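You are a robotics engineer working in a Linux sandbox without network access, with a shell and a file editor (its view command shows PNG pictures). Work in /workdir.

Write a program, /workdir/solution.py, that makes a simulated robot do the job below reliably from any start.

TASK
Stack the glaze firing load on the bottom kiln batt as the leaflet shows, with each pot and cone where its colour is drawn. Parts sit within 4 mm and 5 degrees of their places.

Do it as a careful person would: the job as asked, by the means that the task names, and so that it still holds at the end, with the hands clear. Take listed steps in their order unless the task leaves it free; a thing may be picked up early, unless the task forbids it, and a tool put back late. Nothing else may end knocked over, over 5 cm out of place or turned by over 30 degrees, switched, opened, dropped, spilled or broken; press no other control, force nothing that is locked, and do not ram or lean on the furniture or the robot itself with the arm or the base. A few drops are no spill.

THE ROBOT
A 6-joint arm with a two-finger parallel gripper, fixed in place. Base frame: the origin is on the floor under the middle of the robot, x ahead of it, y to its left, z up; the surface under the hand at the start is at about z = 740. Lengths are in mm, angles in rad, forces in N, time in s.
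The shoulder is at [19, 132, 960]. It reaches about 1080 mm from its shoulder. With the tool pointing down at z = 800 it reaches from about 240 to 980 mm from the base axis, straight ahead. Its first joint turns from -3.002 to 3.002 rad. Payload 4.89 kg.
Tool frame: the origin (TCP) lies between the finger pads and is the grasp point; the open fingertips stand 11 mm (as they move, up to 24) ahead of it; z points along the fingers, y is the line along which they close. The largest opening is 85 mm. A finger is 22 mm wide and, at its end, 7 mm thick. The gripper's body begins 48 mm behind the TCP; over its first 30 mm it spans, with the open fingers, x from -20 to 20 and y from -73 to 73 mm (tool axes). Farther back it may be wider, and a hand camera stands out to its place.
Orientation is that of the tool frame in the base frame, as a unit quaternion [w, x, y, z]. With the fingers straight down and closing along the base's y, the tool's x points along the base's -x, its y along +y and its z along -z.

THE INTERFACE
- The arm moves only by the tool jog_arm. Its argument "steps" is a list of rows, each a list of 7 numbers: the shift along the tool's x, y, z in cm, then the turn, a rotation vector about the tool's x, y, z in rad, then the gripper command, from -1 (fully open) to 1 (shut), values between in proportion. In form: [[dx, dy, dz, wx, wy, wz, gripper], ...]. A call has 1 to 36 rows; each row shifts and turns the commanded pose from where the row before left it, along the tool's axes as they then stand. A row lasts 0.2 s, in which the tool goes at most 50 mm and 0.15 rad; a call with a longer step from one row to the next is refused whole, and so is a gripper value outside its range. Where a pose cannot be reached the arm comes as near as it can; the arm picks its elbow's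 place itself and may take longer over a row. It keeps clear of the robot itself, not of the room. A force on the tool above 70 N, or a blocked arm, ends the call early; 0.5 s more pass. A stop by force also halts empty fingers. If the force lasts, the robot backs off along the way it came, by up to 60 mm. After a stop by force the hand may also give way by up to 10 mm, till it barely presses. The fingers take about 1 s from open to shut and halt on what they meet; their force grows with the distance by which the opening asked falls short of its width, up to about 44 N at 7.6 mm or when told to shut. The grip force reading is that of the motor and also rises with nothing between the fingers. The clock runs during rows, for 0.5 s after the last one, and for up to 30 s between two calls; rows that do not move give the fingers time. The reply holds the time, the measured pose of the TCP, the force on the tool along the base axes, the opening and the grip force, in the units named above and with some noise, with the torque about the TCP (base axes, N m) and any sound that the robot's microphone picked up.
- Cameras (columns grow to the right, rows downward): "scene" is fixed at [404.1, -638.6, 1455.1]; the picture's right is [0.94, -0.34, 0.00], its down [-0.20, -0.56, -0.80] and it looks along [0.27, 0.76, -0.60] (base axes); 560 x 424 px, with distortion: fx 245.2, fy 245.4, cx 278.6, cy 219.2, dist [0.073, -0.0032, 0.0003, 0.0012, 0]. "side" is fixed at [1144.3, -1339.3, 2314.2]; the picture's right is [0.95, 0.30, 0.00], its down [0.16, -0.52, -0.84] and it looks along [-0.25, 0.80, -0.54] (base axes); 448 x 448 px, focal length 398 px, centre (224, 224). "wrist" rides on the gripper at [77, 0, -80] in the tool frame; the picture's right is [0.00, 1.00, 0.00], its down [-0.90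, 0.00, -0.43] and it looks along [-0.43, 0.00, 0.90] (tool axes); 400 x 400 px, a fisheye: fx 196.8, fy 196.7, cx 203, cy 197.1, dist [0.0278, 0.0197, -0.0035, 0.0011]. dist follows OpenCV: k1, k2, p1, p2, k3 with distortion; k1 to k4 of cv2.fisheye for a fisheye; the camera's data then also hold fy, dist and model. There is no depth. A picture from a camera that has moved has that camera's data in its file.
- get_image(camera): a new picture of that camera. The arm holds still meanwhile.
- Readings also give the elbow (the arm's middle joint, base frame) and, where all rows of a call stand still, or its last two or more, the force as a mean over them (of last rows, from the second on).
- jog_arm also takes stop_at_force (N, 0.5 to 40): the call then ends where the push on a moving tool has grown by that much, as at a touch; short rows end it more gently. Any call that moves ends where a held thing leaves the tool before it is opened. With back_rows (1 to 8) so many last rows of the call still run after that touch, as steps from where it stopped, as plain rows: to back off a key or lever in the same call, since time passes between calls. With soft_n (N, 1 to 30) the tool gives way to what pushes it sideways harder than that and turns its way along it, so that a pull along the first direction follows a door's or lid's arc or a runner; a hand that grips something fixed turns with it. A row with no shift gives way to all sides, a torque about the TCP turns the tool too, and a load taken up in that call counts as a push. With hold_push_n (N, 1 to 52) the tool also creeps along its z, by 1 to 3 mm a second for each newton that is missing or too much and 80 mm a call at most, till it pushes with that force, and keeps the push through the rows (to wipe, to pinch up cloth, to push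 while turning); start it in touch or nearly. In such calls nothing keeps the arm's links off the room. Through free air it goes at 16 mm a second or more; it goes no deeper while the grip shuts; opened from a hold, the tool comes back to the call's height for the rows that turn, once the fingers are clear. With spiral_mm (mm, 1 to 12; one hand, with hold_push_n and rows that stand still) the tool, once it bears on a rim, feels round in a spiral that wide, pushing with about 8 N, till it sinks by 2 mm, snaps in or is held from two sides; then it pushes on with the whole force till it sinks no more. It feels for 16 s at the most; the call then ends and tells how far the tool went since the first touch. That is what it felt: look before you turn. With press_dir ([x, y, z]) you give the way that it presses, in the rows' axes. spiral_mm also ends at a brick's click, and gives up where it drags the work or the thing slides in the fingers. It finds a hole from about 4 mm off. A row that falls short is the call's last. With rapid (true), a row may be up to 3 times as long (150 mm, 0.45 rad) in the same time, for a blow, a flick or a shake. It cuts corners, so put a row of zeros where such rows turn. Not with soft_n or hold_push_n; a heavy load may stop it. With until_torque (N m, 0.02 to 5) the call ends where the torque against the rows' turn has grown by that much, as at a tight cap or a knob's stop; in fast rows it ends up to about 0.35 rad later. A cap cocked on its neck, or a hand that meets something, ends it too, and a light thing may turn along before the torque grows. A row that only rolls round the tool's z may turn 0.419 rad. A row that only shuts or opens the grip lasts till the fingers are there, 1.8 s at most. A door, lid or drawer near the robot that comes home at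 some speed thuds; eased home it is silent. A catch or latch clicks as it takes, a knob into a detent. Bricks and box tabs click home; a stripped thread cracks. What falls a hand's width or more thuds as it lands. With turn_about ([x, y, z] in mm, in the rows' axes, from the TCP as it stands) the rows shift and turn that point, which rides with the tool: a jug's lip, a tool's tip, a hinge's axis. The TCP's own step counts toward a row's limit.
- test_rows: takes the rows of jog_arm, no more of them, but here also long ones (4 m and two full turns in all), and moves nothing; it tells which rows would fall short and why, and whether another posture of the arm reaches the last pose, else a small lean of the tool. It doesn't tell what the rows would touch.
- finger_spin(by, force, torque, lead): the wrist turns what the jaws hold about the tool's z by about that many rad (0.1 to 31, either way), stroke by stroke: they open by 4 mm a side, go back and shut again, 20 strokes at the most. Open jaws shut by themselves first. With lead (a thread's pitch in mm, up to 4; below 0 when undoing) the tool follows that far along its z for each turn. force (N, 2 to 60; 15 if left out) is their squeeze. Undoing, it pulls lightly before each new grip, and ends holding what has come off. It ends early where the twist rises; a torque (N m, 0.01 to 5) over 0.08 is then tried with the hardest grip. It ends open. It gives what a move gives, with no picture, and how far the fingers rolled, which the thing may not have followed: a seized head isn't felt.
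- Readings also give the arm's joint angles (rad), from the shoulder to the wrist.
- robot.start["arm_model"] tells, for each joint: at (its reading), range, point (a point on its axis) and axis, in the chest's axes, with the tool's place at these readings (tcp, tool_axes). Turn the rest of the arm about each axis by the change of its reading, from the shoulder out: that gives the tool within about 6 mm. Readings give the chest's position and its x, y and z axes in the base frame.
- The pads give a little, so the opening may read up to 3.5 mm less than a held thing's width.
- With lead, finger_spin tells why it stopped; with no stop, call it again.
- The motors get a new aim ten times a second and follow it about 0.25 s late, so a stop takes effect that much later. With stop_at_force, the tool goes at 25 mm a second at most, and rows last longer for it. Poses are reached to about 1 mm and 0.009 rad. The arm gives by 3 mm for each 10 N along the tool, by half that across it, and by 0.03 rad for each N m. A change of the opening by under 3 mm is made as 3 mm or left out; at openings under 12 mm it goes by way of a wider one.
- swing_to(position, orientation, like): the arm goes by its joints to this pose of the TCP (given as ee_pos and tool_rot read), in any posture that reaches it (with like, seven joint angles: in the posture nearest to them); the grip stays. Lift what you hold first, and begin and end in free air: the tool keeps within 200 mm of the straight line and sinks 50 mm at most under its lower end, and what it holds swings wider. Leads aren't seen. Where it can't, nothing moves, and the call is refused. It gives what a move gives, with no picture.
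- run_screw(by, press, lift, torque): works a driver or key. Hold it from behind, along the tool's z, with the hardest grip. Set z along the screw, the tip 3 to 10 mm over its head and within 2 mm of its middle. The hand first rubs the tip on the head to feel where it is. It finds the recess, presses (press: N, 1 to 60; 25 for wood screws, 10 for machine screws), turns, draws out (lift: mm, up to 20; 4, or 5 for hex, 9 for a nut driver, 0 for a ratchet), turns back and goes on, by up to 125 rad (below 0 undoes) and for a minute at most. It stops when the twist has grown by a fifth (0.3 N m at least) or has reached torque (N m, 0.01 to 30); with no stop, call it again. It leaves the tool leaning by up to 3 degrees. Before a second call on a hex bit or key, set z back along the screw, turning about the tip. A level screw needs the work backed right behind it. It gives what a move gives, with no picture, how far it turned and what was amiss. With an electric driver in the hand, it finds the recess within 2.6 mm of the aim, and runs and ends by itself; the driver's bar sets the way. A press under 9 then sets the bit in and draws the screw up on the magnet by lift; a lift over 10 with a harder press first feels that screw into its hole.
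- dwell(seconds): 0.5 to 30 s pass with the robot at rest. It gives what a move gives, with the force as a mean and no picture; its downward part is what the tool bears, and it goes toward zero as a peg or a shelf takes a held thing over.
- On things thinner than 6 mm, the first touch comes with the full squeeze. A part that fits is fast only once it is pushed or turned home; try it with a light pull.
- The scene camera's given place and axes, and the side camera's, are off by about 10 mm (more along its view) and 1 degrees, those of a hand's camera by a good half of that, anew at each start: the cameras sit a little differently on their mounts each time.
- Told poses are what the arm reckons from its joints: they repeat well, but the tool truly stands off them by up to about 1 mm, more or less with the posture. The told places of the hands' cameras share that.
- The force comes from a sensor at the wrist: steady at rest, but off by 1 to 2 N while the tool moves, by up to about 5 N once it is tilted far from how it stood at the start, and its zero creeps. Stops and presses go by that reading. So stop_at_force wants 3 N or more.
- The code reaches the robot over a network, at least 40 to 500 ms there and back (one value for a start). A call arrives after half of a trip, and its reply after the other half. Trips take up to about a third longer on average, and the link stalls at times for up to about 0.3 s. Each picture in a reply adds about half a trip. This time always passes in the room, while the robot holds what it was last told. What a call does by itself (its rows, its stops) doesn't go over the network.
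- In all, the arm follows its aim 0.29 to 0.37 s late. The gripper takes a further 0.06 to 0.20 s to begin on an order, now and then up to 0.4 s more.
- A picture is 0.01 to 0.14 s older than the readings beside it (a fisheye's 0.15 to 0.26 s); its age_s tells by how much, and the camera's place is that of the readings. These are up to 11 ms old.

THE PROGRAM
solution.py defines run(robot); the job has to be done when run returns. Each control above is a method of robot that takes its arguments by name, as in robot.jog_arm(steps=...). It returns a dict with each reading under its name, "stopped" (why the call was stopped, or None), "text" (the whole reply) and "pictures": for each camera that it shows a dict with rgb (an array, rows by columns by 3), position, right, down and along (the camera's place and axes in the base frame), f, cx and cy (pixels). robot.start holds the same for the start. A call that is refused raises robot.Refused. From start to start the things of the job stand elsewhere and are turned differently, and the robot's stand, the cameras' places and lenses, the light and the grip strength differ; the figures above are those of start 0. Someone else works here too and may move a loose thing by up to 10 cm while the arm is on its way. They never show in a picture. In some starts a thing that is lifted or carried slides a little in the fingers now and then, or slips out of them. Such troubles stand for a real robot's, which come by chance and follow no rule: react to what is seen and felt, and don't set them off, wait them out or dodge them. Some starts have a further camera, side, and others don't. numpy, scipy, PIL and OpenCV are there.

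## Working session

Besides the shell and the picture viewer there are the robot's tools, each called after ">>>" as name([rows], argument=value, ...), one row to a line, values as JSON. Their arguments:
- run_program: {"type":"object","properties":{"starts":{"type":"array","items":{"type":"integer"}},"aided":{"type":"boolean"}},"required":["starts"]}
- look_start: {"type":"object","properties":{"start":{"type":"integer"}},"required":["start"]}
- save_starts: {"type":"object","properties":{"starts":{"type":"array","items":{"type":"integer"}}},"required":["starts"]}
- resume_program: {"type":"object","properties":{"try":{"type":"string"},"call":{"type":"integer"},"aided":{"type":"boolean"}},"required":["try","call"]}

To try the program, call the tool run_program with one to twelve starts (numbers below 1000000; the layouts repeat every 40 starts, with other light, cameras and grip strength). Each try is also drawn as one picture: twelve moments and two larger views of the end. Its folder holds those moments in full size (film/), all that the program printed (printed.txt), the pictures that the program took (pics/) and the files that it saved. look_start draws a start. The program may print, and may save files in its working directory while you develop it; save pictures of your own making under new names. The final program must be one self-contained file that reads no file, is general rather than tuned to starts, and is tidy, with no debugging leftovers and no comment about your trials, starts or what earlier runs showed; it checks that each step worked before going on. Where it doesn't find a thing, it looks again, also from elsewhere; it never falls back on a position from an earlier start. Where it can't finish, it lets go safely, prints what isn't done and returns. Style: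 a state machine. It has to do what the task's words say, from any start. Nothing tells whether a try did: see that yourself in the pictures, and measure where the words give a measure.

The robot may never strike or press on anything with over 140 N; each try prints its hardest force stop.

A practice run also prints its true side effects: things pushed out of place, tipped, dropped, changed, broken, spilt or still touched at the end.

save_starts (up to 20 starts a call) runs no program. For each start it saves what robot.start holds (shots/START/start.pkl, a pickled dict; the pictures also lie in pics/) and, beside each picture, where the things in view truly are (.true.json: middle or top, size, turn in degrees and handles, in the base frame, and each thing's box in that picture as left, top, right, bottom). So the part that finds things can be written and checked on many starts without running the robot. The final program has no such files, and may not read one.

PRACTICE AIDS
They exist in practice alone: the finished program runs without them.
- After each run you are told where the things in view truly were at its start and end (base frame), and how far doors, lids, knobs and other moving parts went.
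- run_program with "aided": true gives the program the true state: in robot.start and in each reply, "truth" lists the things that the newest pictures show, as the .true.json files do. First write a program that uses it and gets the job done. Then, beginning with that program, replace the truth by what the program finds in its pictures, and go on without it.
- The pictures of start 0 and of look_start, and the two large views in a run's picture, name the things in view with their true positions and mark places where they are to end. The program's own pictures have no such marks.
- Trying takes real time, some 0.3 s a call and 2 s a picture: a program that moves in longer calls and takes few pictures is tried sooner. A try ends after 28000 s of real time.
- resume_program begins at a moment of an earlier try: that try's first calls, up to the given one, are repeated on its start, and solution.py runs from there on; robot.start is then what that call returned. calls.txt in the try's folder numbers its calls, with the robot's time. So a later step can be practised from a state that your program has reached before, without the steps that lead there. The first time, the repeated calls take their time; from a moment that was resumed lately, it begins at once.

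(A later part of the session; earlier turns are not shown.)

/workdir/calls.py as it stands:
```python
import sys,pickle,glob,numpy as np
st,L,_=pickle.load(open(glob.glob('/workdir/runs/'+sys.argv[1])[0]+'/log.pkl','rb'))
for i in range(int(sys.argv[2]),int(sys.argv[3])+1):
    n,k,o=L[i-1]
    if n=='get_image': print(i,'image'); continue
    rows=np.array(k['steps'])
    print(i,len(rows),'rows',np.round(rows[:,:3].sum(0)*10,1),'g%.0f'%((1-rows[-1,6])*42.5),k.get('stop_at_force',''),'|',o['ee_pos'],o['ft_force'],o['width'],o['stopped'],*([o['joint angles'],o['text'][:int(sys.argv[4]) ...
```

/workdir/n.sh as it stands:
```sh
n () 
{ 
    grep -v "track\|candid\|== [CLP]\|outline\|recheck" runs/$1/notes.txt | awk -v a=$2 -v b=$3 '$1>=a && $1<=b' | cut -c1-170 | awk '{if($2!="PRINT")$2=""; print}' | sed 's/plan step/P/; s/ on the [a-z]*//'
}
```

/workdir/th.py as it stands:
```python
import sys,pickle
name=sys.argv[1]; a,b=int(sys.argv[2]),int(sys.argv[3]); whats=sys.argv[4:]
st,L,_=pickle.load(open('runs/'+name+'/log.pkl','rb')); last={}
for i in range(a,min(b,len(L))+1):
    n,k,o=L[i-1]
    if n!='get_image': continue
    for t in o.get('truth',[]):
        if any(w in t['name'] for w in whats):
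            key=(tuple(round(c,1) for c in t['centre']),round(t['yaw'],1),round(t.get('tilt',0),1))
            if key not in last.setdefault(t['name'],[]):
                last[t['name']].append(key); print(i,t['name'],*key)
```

```bash
cd /workdir; source n.sh; n 011_start13 255 520 | grep -v "^[0-9]*  *P " | head -120; python th.py 011_start13 255 520 holder cone | head -90
```

```text
255  touch True [0.35 -0.55 0.87] [-0.90 -0.60 0.20]
258  check <0.2 0.9 0.0 y14.1 t0.0> 0.70 112
260  locate [0.11 0.61 0.17] 0.83 0.92 179 (0.91 0.93 0.87)
263  gripped <0.0 -0.1 -0.9 y-0.3 t0.1> [-0.20 -0.80 0.20] 28.10 29.20
267  in hand True [0.56 0.30 0.13] -0.36 0.67 135 28.10
269  touch True [0.18 0.55 0.84] [-0.90 -0.40 0.10]
272  check <-0.8 1.4 0.0 y-179.9 t0.0> 0.77 169
274  locate [1.47 -0.47 0.00] 0.75 0.91 55 (0.89 0.98)
277  gripped <-0.2 0.7 -0.2 y-0.2 t0.3> [-1.10 -0.10 -0.20] 13.60 23.20
281  in hand True [0.73 0.51 -0.00] 0.32 0.55 24 13.60
283  in hand True [0.38 -0.01 -0.00] 0.15 0.66 24 13.60
288  probe 0 True [0.12 0.33 0.32] [-0.80 0.10 0.00]
291  check <-0.2 1.3 -0.0 y122.3 t0.0> 0.77 55
293  locate [-0.16 -1.17 0.00] 0.43 0.98 55 (0.98 0.98)
296  gripped <-0.1 0.0 0.7 y0.3 t0.2> [-0.30 -0.30 0.60] 14.80 23.00
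300  in hand False [-0.13 -0.47 -1.72] 1.21 0.71 38 14.80
302  in hand True [-0.02 0.08 0.00] -0.06 0.64 35 14.80
306  probe 0 True [0.74 -0.76 2.52] [-0.30 0.10 0.70]
309  in hand True [-0.00 -0.09 0.01] -0.06 0.63 36 14.80
311  probe 1 True [0.65 0.60 2.80] [-0.50 0.10 0.50]
314  in hand True [0.18 0.02 -0.00] 0.06 0.57 36 14.80
319  probe 2 True [1.19 0.73 2.70] [-0.40 -0.50 0.90]
324  probe 3 True [1.19 1.93 2.60] [-0.40 -0.40 1.10]
327  probe 4 True [0.29 0.93 2.60] [-0.50 -0.40 0.60]
332  probe 5 True [-0.81 0.83 2.70] [-0.20 -0.10 0.80]
335  probe 6 True [-0.01 -0.47 2.60] [-0.20 -0.30 0.10]
340  probe 7 True [1.59 -0.37 2.40] [-0.50 -0.10 0.60]
343  check <3.4 0.7 0.0 y110.1 t0.0> 0.67 55
345  locate [-0.04 2.82 -0.00] 0.72 0.95 78 (0.90)
348  gripped <0.1 0.6 1.2 y0.1 t0.3> [-0.90 -0.20 -0.30] 13.60 24.00
352  in hand True [-0.70 0.38 -0.00] -0.03 0.70 34 13.60
354  in hand True [0.41 0.18 0.00] 0.01 0.49 33 13.60
356  probe 0 True [-0.26 -0.03 0.14] [-0.80 -0.30 0.30]
359  check <0.7 -0.3 0.0 y115.3 t0.0> 0.72 79
361  locate [-0.39 0.06 0.00] 0.64 0.97 79 (0.96)
364  gripped <-0.5 -0.2 0.4 y-0.2 t0.3> [-1.00 -0.20 0.10] 14.50 20.70
368  in hand True [-1.51 0.42 -0.02] -0.16 0.66 36 13.60
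370  in hand False [-0.06 0.07 -1.09] 2.28 0.65 34 13.60
372  probe 0 True [0.35 -0.62 1.32] [-0.40 0.10 -0.10]
375  check <1.6 0.0 0.0 y113.6 t0.0> 0.82 79
377  locate [-0.27 0.39 0.00] 0.60 0.97 79 (0.96)
380  gripped <0.4 0.3 0.1 y0.2 t0.1> [-0.50 -0.10 -0.20] 13.60 33.20
384  in hand True [-0.51 0.36 0.00] -0.07 0.71 33 13.60
386  in hand True [0.33 0.19 0.00] 0.02 0.56 35 13.60
389  probe 0 True [0.63 -0.22 0.26] [-0.30 -0.10 0.70]
392  check <1.1 0.2 0.0 y114.1 t0.0> 0.69 79
394  locate [-0.18 0.97 0.00] 0.63 0.97 78 (0.96)
397  gripped <0.1 0.0 0.3 y0.2 t0.4> [-0.50 -0.30 -0.10] 13.60 23.90
401  in hand True [-1.44 0.24 -0.01] -0.23 0.71 37 13.60
403  in hand True [0.37 0.17 0.00] -0.02 0.44 37 13.60
405  probe 0 True [0.38 0.08 -0.32] [-0.50 -0.30 0.40]
408  check <0.8 -0.0 0.0 y115.4 t0.0> 0.70 79
410  locate [0.04 -0.84 0.00] 0.60 0.96 79 (0.96)
413  gripped <-0.3 0.2 0.3 y0.2 t0.3> [-0.40 -0.60 -0.10] 14.80 25.30
417  in hand True [-1.19 -0.12 -0.02] 0.22 0.51 41 14.50
419  in hand True [-0.40 0.17 -0.02] 0.10 0.54 36 14.50
420  probe 0 True [0.09 -0.48 -0.16] [0.00 -0.50 -0.30]
423  check <0.4 0.4 -0.0 y126.6 t0.0> 0.70 78
425  locate [0.73 -0.77 -0.00] 0.72 0.98 79 (0.98)
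428  gripped <-0.1 0.2 0.3 y0.2 t0.3> [-0.40 -0.40 0.30] 14.50 24.10
432  in hand True [-1.74 0.37 -0.00] -0.22 0.68 33 13.60
434  in hand True [0.10 0.14 0.00] -0.00 0.48 33 13.60
435  probe 0 True [0.13 -0.27 -0.37] [-0.40 -0.10 0.10]
438  check <0.6 -0.3 0.0 y115.2 t0.0> 0.73 79
440  locate [-0.17 -0.04 0.00] 0.61 0.97 79 (0.97)
443  gripped <-0.2 0.3 0.3 y0.1 t0.3> [-0.30 -0.20 0.20] 14.50 22.30
447  in hand True [-0.76 0.40 -0.01] -0.07 0.75 36 13.60
449  in hand True [0.21 0.10 -0.00] 0.00 0.49 34 13.60
451  probe 0 True [-0.33 -0.15 -0.31] [-0.40 -0.20 0.10]
454  check <0.7 -0.3 0.0 y114.0 t0.0> 0.75 79
456  locate [-0.27 -0.17 0.00] 0.59 0.97 79 (0.97)
459  gripped <0.7 0.2 0.4 y0.1 t0.3> [-0.80 -0.10 -0.30] 14.50 22.00
463  in hand True [-1.01 -0.01 -0.01] 0.16 0.48 41 14.50
465  in hand True [-0.83 0.20 -0.03] 0.31 0.53 34 14.50
467  probe 0 True [0.53 -0.11 11.18] [-0.70 -0.10 -0.70]
470  in hand False [-0.03 0.26 -1.22] 5.01 0.72 36 13.60
473  probe 1 True [0.25 -0.64 1.35] [0.00 -0.30 0.40]
476  check <2.0 -0.3 0.0 y112.9 t0.0> 0.85 79
478  locate [0.10 0.02 0.00] 0.62 0.96 79 (0.96)
481  gripped <-0.3 0.3 0.2 y0.1 t0.3> [-0.50 -0.20 0.10] 14.50 21.10
485  in hand True [-1.42 -0.19 -0.04] 0.38 0.52 43 14.50
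487  in hand True [-0.67 0.20 -0.03] 0.31 0.56 39 14.50
488  probe 0 True [0.85 -0.56 -0.22] [-0.90 -0.60 0.10]
491  check <0.6 0.5 0.0 y120.3 t0.0> 0.64 78
493  locate [1.62 -0.64 -0.00] 0.81 0.98 55 (0.97)
496  gripped <0.1 -0.0 -0.5 y0.3 t0.5> [-0.30 -0.40 -0.30] 13.60 23.00
500  in hand True [0.55 0.51 0.00] 0.12 0.59 28 13.60
502  in hand True [0.12 0.08 -0.00] 0.01 0.53 28 13.60
503  probe 0 True [-0.51 0.52 0.47] [-0.10 -0.40 0.20]
506  check <-0.1 1.4 -0.0 y3.9 t0.0> 0.80 55
506  == INSPECT
512  review step 5: white shelf at [0.0, 0.0] <-0.7 0.9 0.0 y-0.1 t0.0> 0.70 1231
512  review step 6: pink pot at [-66.0, 36.0] <-0.3 -0.0 0.0 y2.0 t0.0> 0.64 375
512  review step 6: green pot at [66.0, 36.0] <-0.0 0.8 0.0 y-3.7 t0.0> 0.66 325
512  review step 7: terracotta holder at [0.0, -48.0] <-6.9 7.9 0.0 y9.1 t0.0> 0.65 488
512  == SEEK
518  review step 5: white shelf at [0.0, 0.0] <-0.8 0.9 0.1 y-0.0 t0.0> 0.65 1290
518  review step 6: pink pot at [-66.0, 36.0] <-0.2 0.1 0.0 y5.4 t0.0> 0.63 370
518  review step 6: green pot at [66.0, 36.0] <0.0 1.0 0.0 y4.3 t0.0> 0.69 334
518  found terracotta holder <606.2 67.1 825.8 y-82.1 t0.5> 0.47 False
518  == SURVEY
258 cone holder (498.0, -94.0, 757.0) 67.0 9
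258 red firing cone (600.0, -279.0, 779.0) -88.0 0
258 white firing cone (595.0, -159.0, 779.0) -88.0 0
267 cone holder (598.0, 59.0, 865.0) 89.0 0
272 cone holder (598.0, 61.0, 834.0) 89.0 0
281 red firing cone (600.0, -278.0, 779.0) -88.0 0
281 white firing cone (596.0, 63.0, 904.0) -91.0 1
283 white firing cone (595.0, 62.0, 878.0) -91.0 0
291 white firing cone (596.0, 62.0, 860.0) -91.0 0
309 cone holder (599.0, 61.0, 834.0) 90.0 0
309 white firing cone (597.0, 62.0, 860.0) -91.0 0
314 cone holder (600.0, 61.0, 834.0) 91.0 0
314 white firing cone (598.0, 62.0, 860.0) -90.0 0
343 cone holder (602.0, 61.0, 834.0) 92.0 0
343 white firing cone (599.0, 62.0, 860.0) -88.0 0
352 cone holder (602.0, 61.0, 834.0) 93.0 0
352 white firing cone (599.0, 62.0, 860.0) -87.0 0
359 white firing cone (600.0, 62.0, 860.0) -87.0 0
384 cone holder (603.0, 61.0, 834.0) 94.0 0
384 white firing cone (600.0, 62.0, 860.0) -86.0 0
392 cone holder (603.0, 62.0, 834.0) 94.0 0
392 white firing cone (601.0, 63.0, 860.0) -86.0 0
401 cone holder (603.0, 62.0, 834.0) 95.0 0
408 cone holder (604.0, 62.0, 834.0) 95.0 0
408 white firing cone (601.0, 63.0, 860.0) -85.0 0
423 cone holder (604.0, 64.0, 834.0) 96.0 0
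423 white firing cone (601.0, 64.0, 860.0) -85.0 0
438 white firing cone (602.0, 65.0, 860.0) -84.0 0
454 cone holder (605.0, 65.0, 834.0) 97.0 0
476 white firing cone (602.0, 66.0, 860.0) -83.0 0
491 cone holder (605.0, 67.0, 834.0) 98.0 0
491 white firing cone (603.0, 67.0, 860.0) -83.0 0
500 red firing cone (597.0, 103.0, 903.0) -82.0 1
502 red firing cone (598.0, 102.0, 878.0) -82.0 1
506 red firing cone (598.0, 103.0, 860.0) -81.0 0
```

```bash
cd /workdir; cat snaps.py; python snaps.py 011_start9 581 602 641 n3; ls -la v/a.png
```

```text
import sys,pickle,cv2,numpy as np,glob
r=glob.glob('/workdir/runs/'+sys.argv[1])[0]
_,L,S=pickle.load(open(r+'/log.pkl','rb'))
S={n:b for n,b in S}
crop=None; n=3; names=[]
for a in sys.argv[2:]:
    if a.startswith('c'): crop=list(map(int,a[1:].split(',')))
    elif a.startswith('n'): n=int(a[1:])
    else: names.append(int(a))
ims=[]
for k in names:
    if 's%03d'%k in S: im=cv2.imdecode(S['s%03d'%k],1)
    else: im=cv2.resize(np.asarray(L[k-1][2]['pictures']['wrist']['rgb'])[:,:,::-1].astype(np.uint8),None,fx=2,fy=2,interpolation=cv2.INTER_CUBIC)
    if crop: im=im[2*crop[1]:2*crop[3],2*crop[0]:2*crop[2]].copy()
    cv2.putText(im,str(k),(5,20),0,.7,(255,255,0),2); ims.append(im)
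while len(ims)%n: ims.append(ims[0]*0)
cv2.imwrite('v/a.png',np.vstack([np.hstack(ims[i:i+n]) for i in range(0,len(ims),n)]))
-rw-r--r-- 1 agent agent 1966568 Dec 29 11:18 v/a.png
```

View /workdir/v/a.png

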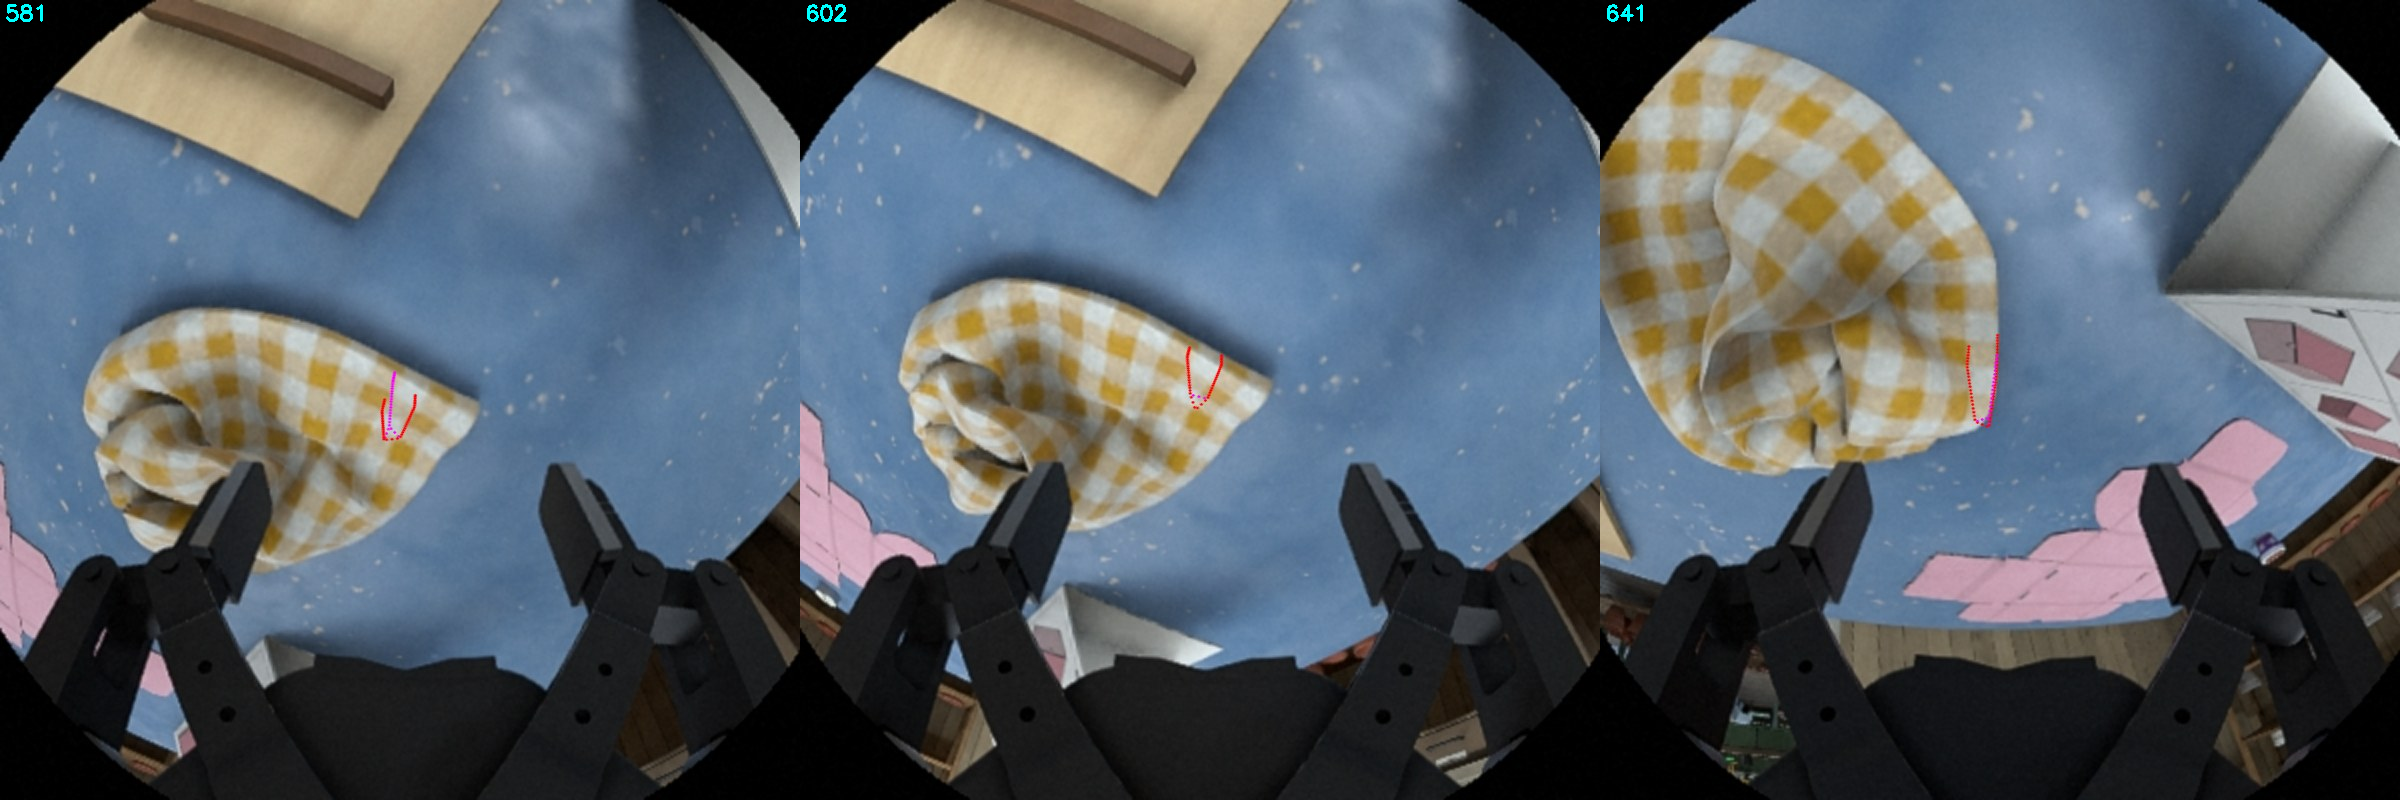

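```bash
cd /workdir; grep -h "gripped" runs/01[01]_*/notes.txt | awk '{w=$(NF-1); if (w<17) print w}' | sort | uniq -c; cat /tmp/m1.txt /tmp/m2.txt; source n.sh; n 011_start18 0 400 | grep -B6 -A12 "PRINT" | head -90;  n 011_start9 0 330 | grep -B6 -A6 "PRINT" | head -70
```

```text
      6 13.50
     20 13.60
     10 13.70
      5 14.50
      2 14.80
      1 15.10
      1 5.70
      1 6.40
      1 6.50
      3 6.80
      2 7.30
011_start21 326 326
011_start26 332 332
69  in hand True [0.07 -0.02 -0.03] -0.34 0.60 75 50.90
71  touch True [-0.03 0.10 -0.05] [0.80 0.20 0.40]
74  check <-0.4 0.5 -0.0 y-75.3 t0.0> 0.56 93
74  P 2: white setter at [0.0, -36.0] <899.2 491.7 749.0 y120.4 t0.0> 1.27 ((0 0.42) 0.00) [0.37 1.21 0.76 2.39 1.51 -0.14]
76  locate [0.04 0.22 0.00] 0.67 0.83 95 (0.86 0.85)
79  gripped <-0.2 0.1 1.2 y0.1 t0.4> [0.50 -1.00 0.40] 49.90 18.40
 81 PRINT carry: the setter can't be set down in this grip
81  == RECOVER
86  == SEEK
92  found blue pot <719.4 517.7 749.0 y164.1 t0.0> 0.56 True
92  found pink pot <860.4 372.7 749.0 y129.9 t0.0> 0.59 True
92  found white setter <898.3 491.6 749.0 y110.4 t0.0> 0.60 True
92  P 2: white setter at [0.0, -36.0] <898.3 491.6 749.0 y110.4 t0.0> 1.24 ((0 0.42) 0.00) [0.36 1.21 0.76 2.38 1.47 -0.23]
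94  locate [0.37 0.15 0.00] 0.71 0.82 95 (0.88 0.85)
97  gripped <-0.3 -0.4 0.7 y0.0 t0.1> [0.30 -0.80 0.00] 49.60 18.20
101  in hand True [-0.35 -0.18 0.01] 0.22 0.51 73 49.60
103  touch True [0.43 0.35 -0.14] [0.50 -0.60 -0.10]
106  check <-0.6 1.3 -0.0 y-64.3 t0.0> 0.64 95
106  P 3: blue pot at [-60.0, 32.0] <719.4 517.7 749.0 y164.1 t0.0> 0.65 ((0 0.00) 0.00) [0.51 1.02 0.92 1.94 1.57 -0.00]
--
242  touch True [-0.17 -0.19 0.29] [0.40 0.00 0.80]
245  check <-0.2 0.5 0.0 y-79.7 t0.0> 0.65 115
245  P 7: terracotta holder at [0.0, -48.0] <441.2 947.5 749.0 y-163.9 t0.0> 8.48 ((3 0.56 3.14) 0.84) [1.07 1.26 0.73 2.55 1.55 -0.04]
247  locate [-0.32 0.19 -0.00] 0.79 0.95 219 (0.96 0.99 0.78)
250  gripped <-0.4 -0.0 -1.1 y-0.1 t0.2> [-0.10 -1.40 0.30] 28.50 23.40
254  in hand False [19.42 -0.08 26.04] 25.93 0.83 93 28.50
254 PRINT carry: the holder can't be set down in this grip
254  == RECOVER
259  == SEEK
265  found red cone <351.8 873.4 749.0 y137.9 t0.0> 0.60 True
265  found white cone <440.8 792.0 751.3 y14.1 t1.9> 0.55 False
265  found grey cone <396.7 833.5 749.0 y16.1 t0.0> 0.54 True
265  found terracotta holder <433.2 980.4 747.0 y62.1 t7.7> 0.74 False
265  P 7: terracotta holder at [0.0, -48.0] <433.2 980.4 747.0 y62.1 t7.7> inf None None
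265 PRINT choose: there is no grip for step 7: terracotta holder at [0.0, -48.0]
265  == RECOVER
265  == SEEK
271  found red cone <351.8 873.4 749.0 y136.8 t0.0> 0.63 True
271  found terracotta holder <433.1 980.4 746.8 y62.1 t7.7> 0.72 False
271  found grey cone <395.4 832.3 749.0 y15.8 t0.0> 0.33 True
271  P 7: terracotta holder at [0.0, -48.0] <433.1 980.4 746.8 y62.1 t7.7> inf None None
271 PRINT choose: there is no grip for step 7: terracotta holder at [0.0, -48.0]
271  == RECOVER
271  == SEEK
277  found red cone <352.4 873.8 749.0 y134.1 t0.0> 0.71 True
277  found terracotta holder <433.2 980.2 747.1 y62.2 t7.6> 0.71 False
277  found grey cone <393.0 833.0 753.7 y8.6 t0.6> 0.42 False
277  P 7: terracotta holder at [0.0, -48.0] <433.2 980.2 747.1 y62.2 t7.6> inf None None
277 PRINT choose: there is no grip for step 7: terracotta holder at [0.0, -48.0]
277  == RECOVER
277  == SEEK
283  found red cone <351.4 873.5 749.0 y135.9 t0.0> 0.72 True
283  found terracotta holder <433.1 980.0 747.0 y62.1 t7.7> 0.74 False
283  found grey cone <395.5 832.8 750.7 y13.4 t0.6> 0.42 False
283  P 7: terracotta holder at [0.0, -48.0] <433.1 980.0 747.0 y62.1 t7.7> inf None None
283 PRINT choose: there is no grip for step 7: terracotta holder at [0.0, -48.0]
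283  == RECOVER
283  == SEEK
289  found red cone <352.6 874.3 749.0 y137.0 t0.0> 0.79 True
289  found terracotta holder <433.1 980.2 747.2 y62.1 t7.5> 0.72 False
289  found grey cone <394.7 832.3 749.0 y15.8 t0.0> 0.41 True
289  P 7: terracotta holder at [0.0, -48.0] <433.1 980.2 747.2 y62.1 t7.5> inf None None
289 PRINT choose: there is no grip for step 7: terracotta holder at [0.0, -48.0]
289  == RECOVER
289  == SEEK
295  found red cone <352.3 873.9 749.0 y130.5 t0.0> 0.72 True
295  found terracotta holder <433.2 980.4 747.0 y62.0 t7.7> 0.71 False
295  found grey cone <394.1 833.1 749.0 y11.8 t0.0> 0.38 True
295  P 7: terracotta holder at [0.0, -48.0] <433.2 980.4 747.0 y62.0 t7.7> inf None None
295 PRINT choose: there is no grip for step 7: terracotta holder at [0.0, -48.0]
295  == RECOVER
295  == SEEK
301  found red cone <352.4 873.5 749.0 y132.2 t0.0> 0.75 True
301  found terracotta holder <433.2 980.2 746.9 y62.2 t7.7> 0.69 False
301  found grey cone <394.0 832.7 749.0 y17.7 t0.0> 0.39 True
301  P 7: terracotta holder at [0.0, -48.0] <433.2 980.2 746.9 y62.2 t7.7> inf None None
301 PRINT choose: there is no grip for step 7: terracotta holder at [0.0, -48.0]
301  == RECOVER
301  == SEEK
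307  found red cone <352.1 873.8 749.0 y132.3 t0.0> 0.77 True
307  found terracotta holder <433.1 980.2 747.0 y62.1 t7.6> 0.69 False
307  found grey cone <394.8 832.5 749.0 y16.6 t0.0> 0.41 True
307  P 7: terracotta holder at [0.0, -48.0] <433.1 980.2 747.0 y62.1 t7.6> inf None None
307 PRINT choose: there is no grip for step 7: terracotta holder at [0.0, -48.0]
307  == RECOVER
307  == SEEK
313  found red cone <352.0 873.7 749.0 y135.1 t0.0> 0.75 True
313  found terracotta holder <433.1 980.2 747.1 y62.2 t7.6> 0.72 False
313  found grey cone <394.0 832.8 749.0 y16.9 t0.0> 0.38 True
313  P 7: terracotta holder at [0.0, -48.0] <433.1 980.2 747.1 y62.2 t7.6> inf None None
82  in hand True [-0.92 -0.10 -0.02] -0.12 0.58 74 50.40
84  touch True [0.54 -0.12 0.02] [-0.10 0.30 0.50]
87  check <0.2 0.4 -0.0 y-77.7 t0.0> 0.73 95
87  P 3: blue pot at [-60.0, 32.0] <828.9 -14.8 749.0 y114.1 t0.0> 0.67 ((0 0.00) 0.00) [-0.19 0.85 1.25 2.11 1.57 0.69]
89  locate [-0.32 -0.09 -0.00] 0.70 0.85 110 (0.86 0.71)
92  gripped <0.5 1.1 0.2 y0.0 t0.5> [0.10 0.10 1.50] 39.30 0.00
 92 PRINT pick: the fingers shut to 39 mm
92  == RECOVER
94  == SEEK
100  found pink pot <809.0 -135.3 749.0 y95.8 t0.0> 0.76 True
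100  found green pot <757.1 -34.4 749.0 y120.4 t0.0> 0.51 True
100  found blue pot <902.6 -59.1 749.0 y-4.2 t0.0> 0.58 True
100  P 3: blue pot at [-60.0, 32.0] <902.6 -59.1 749.0 y-4.2 t0.0> 0.70 ((0 0.00) 0.00) [-0.23 1.04 0.89 1.92 1.57 -0.42]
--
255  touch True [-0.01 0.05 0.56] [-0.80 0.80 0.80]
258  check <0.3 -0.1 0.0 y-53.0 t0.0> 0.64 116
258  P 7: terracotta holder at [0.0, -48.0] <927.5 518.2 749.0 y80.0 t0.0> 6.00 ((2 0.56 0.00) 0.26) [0.25 1.25 0.71 2.34 1.15 -0.80]
260  locate [0.09 0.00 0.00] 0.80 0.85 219 (0.85 0.99 0.98)
263  gripped <-0.5 0.2 -1.6 y0.3 t0.2> [0.20 1.30 3.00] 29.10 29.50
267  in hand False [26.18 0.17 28.03] 26.25 0.81 95 29.10
267 PRINT carry: the holder can't be set down in this grip
267  == RECOVER
272  == SEEK
278  found red cone <819.3 502.0 749.0 y94.6 t0.0> 0.63 True
278  found white cone <829.2 382.4 749.0 y-25.4 t0.0> 0.53 True
278  found grey cone <824.3 442.4 749.0 y93.3 t0.0> 0.41 True
278  found terracotta holder <935.9 518.4 749.0 y69.0 t0.0> 0.75 True
278  P 7: terracotta holder at [0.0, -48.0] <935.9 518.4 749.0 y69.0 t0.0> 5.64 ((2 0.56 0.00) 0.00) [0.25 1.27 0.66 2.27 1.12 -0.88]
280  locate [0.42 -0.02 0.00] 0.79 0.80 179 (0.99 0.98 0.79)
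282 PRINT pick: the hand didn't get down to the holder
282  == RECOVER
283  == SEEK
290  found red cone <819.1 502.3 749.0 y91.3 t0.0> 0.61 True
290  found terracotta holder <936.1 518.7 749.0 y69.1 t0.0> 0.70 True
290  found grey cone <833.0 455.4 751.1 y36.6 t10.7> 0.56 False
290  P 7: terracotta holder at [0.0, -48.0] <936.1 518.7 749.0 y69.1 t0.0> 6.16 ((6 -0.56 3.14) 0.26) [0.29 1.25 0.73 2.44 1.24 2.56]
```

```bash
cd /workdir; python th.py 011_start18 245 265 holder; python th.py 011_start9 258 310 holder; source n.sh; n 011_start9 278 312; python calls.py 011_start9 260 272 60; python snaps.py 011_start9 260 267 301 n3
```

```text
245 cone holder (440.0, 948.0, 757.0) 16.0 0
254 cone holder (510.0, 667.0, 866.0) 42.0 1
261 cone holder (433.0, 981.0, 755.0) 62.0 8
258 cone holder (928.0, 519.0, 757.0) -100.0 0
267 cone holder (856.0, 234.0, 864.0) -175.0 1
274 cone holder (937.0, 519.0, 757.0) -111.0 0
301 cone holder (857.0, 227.0, 865.0) 176.0 2
306 cone holder (854.0, 226.0, 834.0) 175.0 0
278  found red cone <819.3 502.0 749.0 y94.6 t0.0> 0.63 True
278  found white cone <829.2 382.4 749.0 y-25.4 t0.0> 0.53 True
278  found grey cone <824.3 442.4 749.0 y93.3 t0.0> 0.41 True
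278  found terracotta holder <935.9 518.4 749.0 y69.0 t0.0> 0.75 True
278  P 7: terracotta holder at [0.0, -48.0] <935.9 518.4 749.0 y69.0 t0.0> 5.64 ((2 0.56 0.00) 0.00) [0.25 1.27 0.66 2.27 1.12 -0.88]
280  locate [0.42 -0.02 0.00] 0.79 0.80 179 (0.99 0.98 0.79)
282 PRINT pick: the hand didn't get down to the holder
282  == RECOVER
283  == SEEK
290  found red cone <819.1 502.3 749.0 y91.3 t0.0> 0.61 True
290  found terracotta holder <936.1 518.7 749.0 y69.1 t0.0> 0.70 True
290  found grey cone <833.0 455.4 751.1 y36.6 t10.7> 0.56 False
290  P 7: terracotta holder at [0.0, -48.0] <936.1 518.7 749.0 y69.1 t0.0> 6.16 ((6 -0.56 3.14) 0.26) [0.29 1.25 0.73 2.44 1.24 2.56]
293  locate [-0.07 -0.29 -0.00] 0.76 0.85 160 (0.85 0.68)
296  gripped <-0.1 -0.7 -0.7 y0.1 t0.3> [-0.20 1.00 0.30] 28.10 26.30
301  in hand False [1.93 -0.55 2.21] -0.41 0.75 142 28.10
303  touch True [0.80 -0.51 0.12] [-0.60 0.90 1.60]
306  check <0.0 0.9 0.0 y179.7 t0.0> 0.70 160
306  P 8: white cone at [0.0, 0.0] <829.2 382.4 749.0 y-25.4 t0.0> 2.21 ((0 0.00 3.14) 0.00) [0.30 1.09 0.82 1.90 1.57 -2.40]
308  locate [-0.92 1.40 0.00] 0.63 0.96 79 (0.97 0.11)
308  == SEEK
260 image
261 4 rows [5.5 1.3 8. ] g49  | [913.2, 459.7, 836.9] [-0.6, 0.3, 0.6] 49.1 None [0.25, 1.178, 0.0, 0.696, 2.248, 1.145, -0.808] clock: 660.0
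ee_pos: [913.2, 459.7, 836.9]
tool_rot: [0.232,
262 13 rows [31.6  0.2 50.8] g49 6.0 | [912.8, 459.9, 777.5] [-0.3, 1.1, 0.5] 49.1 None [0.251, 1.248, 0.0, 0.712, 2.339, 1.148, -0.798] clock: 663.6
ee_pos: [912.8, 459.9, 777.5]
tool_rot: [0.233,
263 2 rows [0. 0. 0.] g21  | [912.7, 459.6, 778.7] [0.2, 1.3, 3.0] 29.1 None [0.251, 1.248, 0.0, 0.712, 2.339, 1.145, -0.798] clock: 666.2
ee_pos: [912.7, 459.6, 778.7]
tool_rot: [0.233,
264 5 rows [-10.7   0.1 -16.9] g21 20.0 | [912.3, 459.9, 797.7] [0.6, 0.9, -1.2] 29.1 None [0.251, 1.22, 0.0, 0.716, 2.314, 1.148, -0.799] clock: 668.1
ee_pos: [912.3, 459.9, 797.7]
tool_rot: [0.232,
265 4 rows [-26.5   0.1 -42.4] g21  | [912.3, 459.6, 848.0] [0.7, 0.5, -1.5] 29.1 None [0.251, 1.162, 0.0, 0.7, 2.239, 1.148, -0.799] clock: 669.9
ee_pos: [912.3, 459.6, 848.0]
tool_rot: [0.232,
266 15 rows [ 174.  -134.6 -140.6] g21  | [793.1, 231.3, 886.5] [0.0, 1.3, -0.9] 29.1 None [0.173, 0.649, 0.0, 1.641, 2.834, 1.703, 0.22] clock: 674.0
ee_pos: [793.1, 231.3, 886.5]
tool_rot: [0.275,
267 image
268 3 rows [-10.6   0.1 -17. ] g21  | [793.0, 231.3, 905.7] [-0.6, 0.9, -1.3] 29.1 None [0.173, 0.621, 0.0, 1.628, 2.794, 1.703, 0.22] clock: 676.7
ee_pos: [793.0, 231.3, 905.7]
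tool_rot: [0.275,
269 17 rows [-132.7  160.9  174.5] g21  | [913.7, 459.5, 817.9] [0.1, 1.0, -0.5] 28.9 None [0.251, 1.199, 0.0, 0.705, 2.283, 1.147, -0.799] clock: 681.2
ee_pos: [913.7, 459.5, 817.9]
tool_rot: [0.233,
270 19 rows [23.2  0.7 37.2] g21 4.0 | [913.2, 460.1, 778.9] [0.0, 0.9, 1.2] 28.3 stopped in row 18: the force on the tool changed by as much as was asked; the commanded pose now lies on the row's line, as far along as the tool got [0.251, 1.248, 0.0, 0.709, 2.335, 1.148, -0.81] clock: 685.6
ee_pos: [913.2, 460.1, 778.9]
tool_rot: [0.233,
271 2 rows [0. 0. 0.] g49  | [913.2, 460.1, 779.0] [-0.1, 0.8, 1.0] 49.7 None [0.251, 1.248, 0.0, 0.709, 2.334, 1.148, -0.81] clock: 687.4
ee_pos: [913.2, 460.1, 779.0]
tool_rot: [0.233,
272 5 rows [-37.1  -0.3 -59.4] g49  | [913.1, 460.3, 848.6] [-0.1, 1.5, -0.4] 49.7 None [0.251, 1.164, 0.0, 0.693, 2.236, 1.148, -0.81] clock: 689.4
ee_pos: [913.1, 460.3, 848.6]
tool_rot: [0.233,
```

View /workdir/v/a.png

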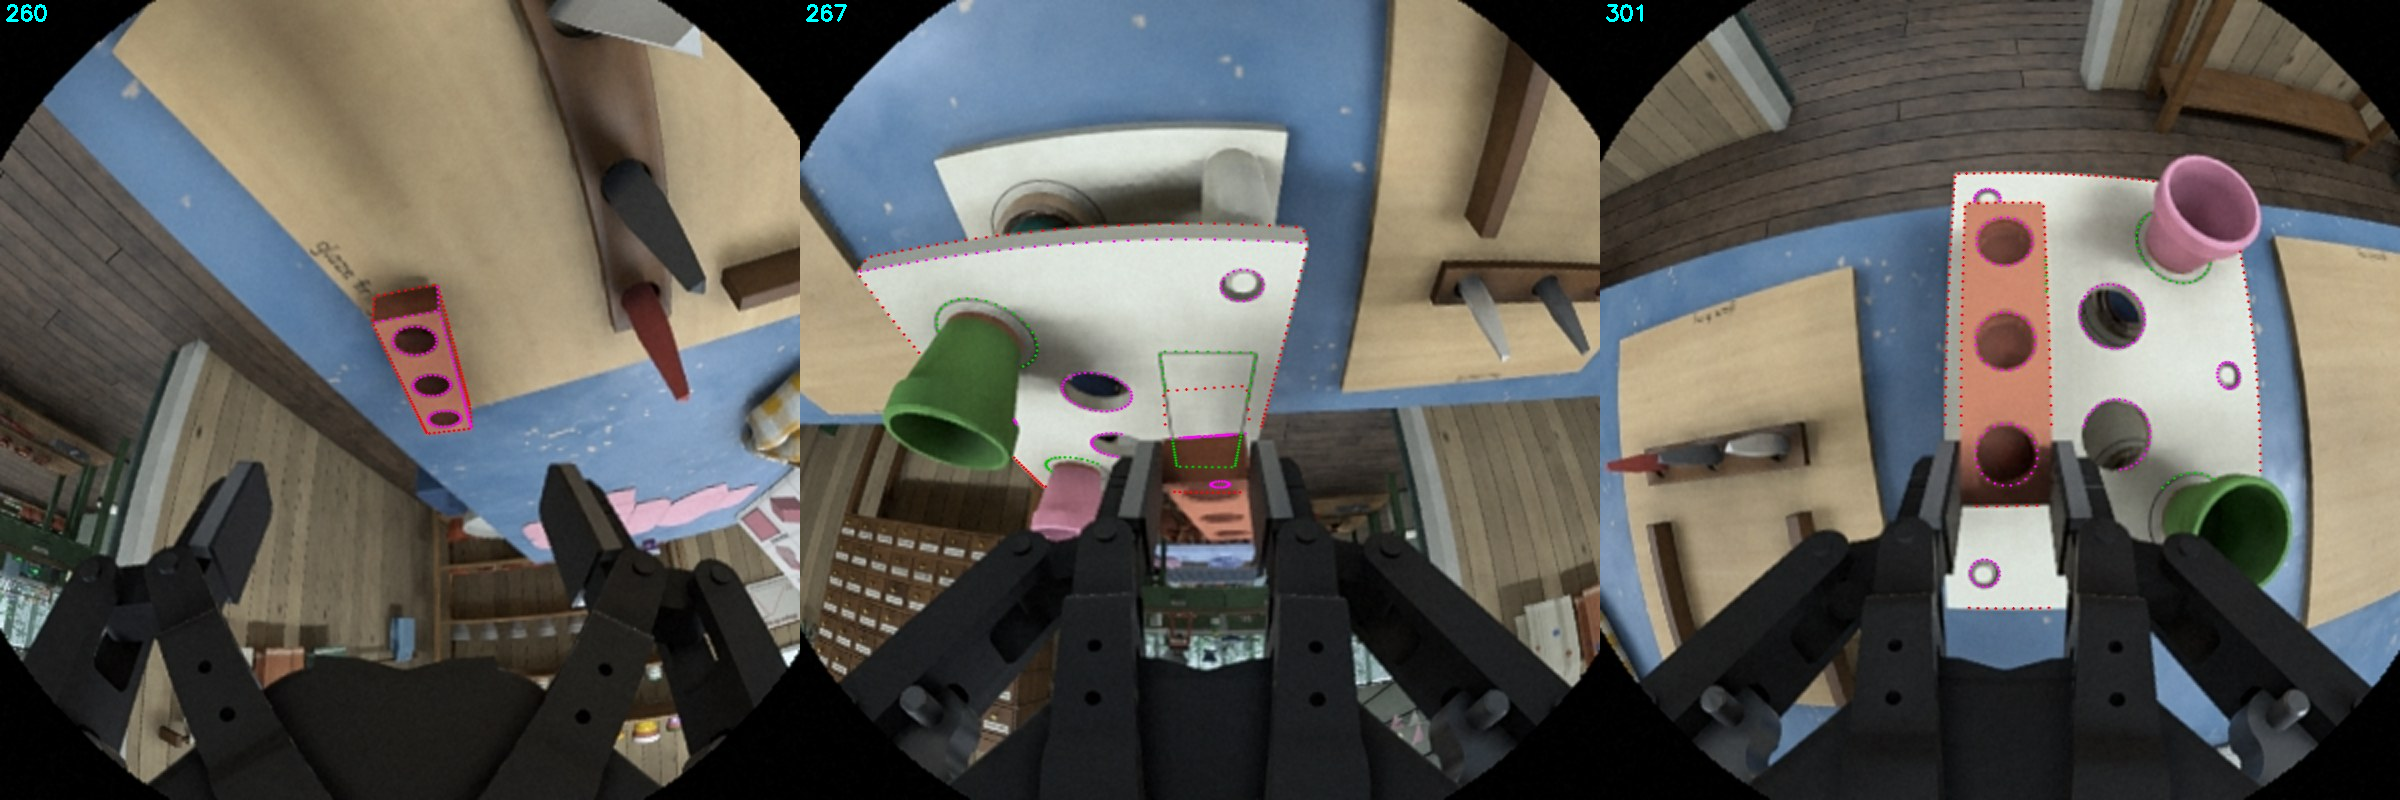

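```bash
cd /workdir; export OMP_NUM_THREADS=1 OPENBLAS_NUM_THREADS=1; python calls.py 011_start9 281 283 200 | cut -c1-330; grep -h "plan step 5" runs/01[01]*/notes.txt | cut -c1-200 | awk '{print $(NF-10),$(NF-9),$(NF-8),$(NF-7),$(NF-6)}'; grep -h "plan step 2" runs/01[01]*/notes.txt | grep -o "(([0-9] [-0-9.]*)" | sort | uniq -c; cat t_feas.py; cat lay.py | head -30
```

```text
281 4 rows [ 5.6 -0.5  8.7] g42  | [914.5, 461.5, 836.7] [-0.7, 0.9, 0.6] 42.1 None [0.246, 1.199, 0.0, 0.646, 2.19, 1.121, -0.885] clock: 712.3
ee_pos: [914.5, 461.5, 836.7]
tool_rot: [0.228, -0.547, 0.79, 0.157]
ft_force: [-0.7, 0.9, 0.6]
torque: [-0.2, -0.07, -0.08]
width: 42.1
finger_force: 0.0
joint angles: [0.246, 1.199, 0.0
282 13 rows [31.2  0.  50.8] g42 6.0 | [915.1, 461.9, 780.4] [0.2, 0.7, 0.6] 42.1 None [0.246, 1.267, 0.0, 0.66, 2.278, 1.124, -0.874] clock: 715.9
ee_pos: [915.1, 461.9, 780.4]
tool_rot: [0.23, -0.544, 0.792, 0.155]
ft_force: [0.2, 0.7, 0.6]
torque: [-0.16, 0.05, 0.0]
width: 42.1
finger_force: 0.1
joint angles: [0.246, 1.267, 0.0, 0
283 5 rows [-35.5  -0.3 -56.4] g42  | [915.5, 461.7, 844.4] [-0.2, 0.8, -0.6] 42.1 None [0.248, 1.194, 0.0, 0.639, 2.182, 1.124, -0.874] clock: 717.8
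ee_pos: [915.5, 461.7, 844.4]
tool_rot: [0.228, -0.543, 0.793, 0.156]
ft_force: [-0.2, 0.8, -0.6]
torque: [-0.1, -0.02, -0.04]
width: 42.1
finger_force: 0.0
joint angles: [0.248, 1.194, 0
0.45 ((0 0.00 4.71) 0.00)
0.48 ((0 0.00 4.71) 0.00)
0.43 ((0 0.00 4.71) 0.00)
0.23 ((0 0.00 1.57) 0.00)
0.46 ((0 0.00 4.71) 0.00)
0.45 ((0 0.00 4.71) 0.00)
0.42 ((0 0.00 1.57) 0.00)
0.42 ((0 0.00 4.71) 0.00)
0.24 ((0 0.00 4.71) 0.00)
0.23 ((0 0.00 4.71) 0.00)
0.44 ((0 0.00 4.71) 0.00)
      2 ((0 -0.28)
      2 ((0 -0.42)
      2 ((0 -0.56)
     12 ((0 0.00)
      8 ((0 0.14)
      6 ((0 0.28)
      4 ((0 0.42)
from dev import *
from lay import truth
def layout(s):
    T=truth(s); batt=Part(BATTS,'white',tpose(named(T,'batt')[0])); sh=Part(SHELVES,'white',tpose(named(T,'shelf')[0]))
    lp={0:(561,62,88),32:(584,71,88.6),2:(591,123,87),4:(563,-23,89.5),5:(561,99,91.3),9:(556,129,80.3),21:(557,176,84.8),15:(612,58,87.6),18:(366,476,146.8),13:(856,29,-87)}.get(s)
    if lp is None: lp=(sh.pose.p[0]-150,sh.pose.p[1]-330,88)
    L=Body(LEAFLET,Pose(rot_z(np.radians(lp[2]))@rot([LEAFLET_SLOPE,0,0]),[lp[0],lp[1],743.5]))
    P={}
    for t in T:
        for k in(SETTERS,POTS,PROPS,HOLDERS,CONES):
            if t['name'].split()[-1]==k.name:
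                R=rot_z(np.radians(t['yaw']))
                if t['tilt']>50: R=R@rot([0,np.radians(t['tilt']),0])
                c=np.array(t['centre'],float); p=c-R@k.shape.middle
                if t['tilt']<3: p[2]=t['foot_top_z'][0]
                P.setdefault(k,[]).append(Part(k,t['name'].split()[0],Pose(R,p))); P[k][-1].t=t['tilt']
    c=P.get(CONES,[])
    if len(c)==2: c.append(Part(CONES,'grey',Pose(c[0].pose.R,(c[0].pose.p+c[1].pose.p)/2))); c[-1].t=0
    return batt,sh,L,P
if __name__=='__main__':
  for s in map(int,sys.argv[1:]):
    t0=time.time(); batt,sh,L,P=layout(s); sh.t=0
    B=batt.pose; S=B@flat_pose(0,0,12+PROP_HEIGHT); H=S@flat_pose(*HOLDER_SPOT,8)
    pots={p.colour:p for p in P[POTS]}; cones={p.colour:p for p in P[CONES]}
    jobs=[(p,B@flat_pose(*x,12)) for p,x in zip(P[SETTERS],SETTER_SPOTS)]+[(pots.get(c),B@flat_pose(*x,17)) for c,x in zip(['blue','yellow','teal'],SETTER_SPOTS)]+[(p,B@flat_pose(*x,12)) for p,x in zip(P[PROPS],STUD_SPOTS)]+[(sh,S)]+[(pots.get(c),S@flat_pose(*x,8)) for c,x in zip(['pink','green'],SHELF_POT_SPOTS)]+[(P[HOLDERS][0],H)]+[(cones.get(c),H@flat_pose(*x,4)) for c,x in zip(['red','white','grey'],CONE_SPOTS)]
    allb=[batt,sh,L]+sum(P.values(),[]); o=[]
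    for p,g in jobs:
        if p is None: continue
        cost,grip,tool=plan_move(p,g,[b for b in allb if b is not p])
        r=np.linalg.norm((p.centre-ARM_FOOT)[:2]); az=np.arctan2(p.centre[1],p.centre[0]-60)
        if cost>3: o.append(f"{p.kind.name}:{cost:.1f}(r{r:.0f},t{p.t}"+(f",yaw{np.degrees(wrap(p.pose.yaw-az,np.pi)):.0f}" if p.kind is HOLDERS else '')+(f",w{grip.sort[0]},l{np.degrees(grip.sort[1]):.0f},s{np.degrees(grip.slant):.0f},c{np.degrees(np.arcsin(tool.R[2,1])):.0f})" if grip else ')'))
        p.pose=g
    print(s,round(time.time()-t0),'batt r',round(np.linalg.norm((B.p-ARM_FOOT)[:2])),*o,flush=True)
import json,pickle,glob,sys,os
import numpy as np
def truth(s):
    th={}
    for f in sorted(glob.glob(f'shots/{s}/pics/*.true.json')):
        for t in json.load(open(f))['things']:
            th[(t['name'],tuple(t['centre']))]=t
    return list(th.values())
if __name__=='__main__':
  for s in map(int,sys.argv[1:]):
    st=pickle.load(open(f'shots/{s}/start.pkl','rb'))
    print('START',s,st['ee_pos'],'scene',st['pictures']['scene']['position'],st['pictures']['scene']['rgb'].shape, st['pictures']['wrist']['rgb'].shape, st['pictures']['wrist']['f'],st['pictures']['wrist'].get('model'), st['chest position'])
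    for t in sorted(truth(s),key=lambda t:t['name']):
        print('   ',t['name'],[int(c) for c in t['centre']],[int(c) for c in t['size']],int(t['yaw']),t['tilt'],[int(c) for c in t['foot_top_z']])
```

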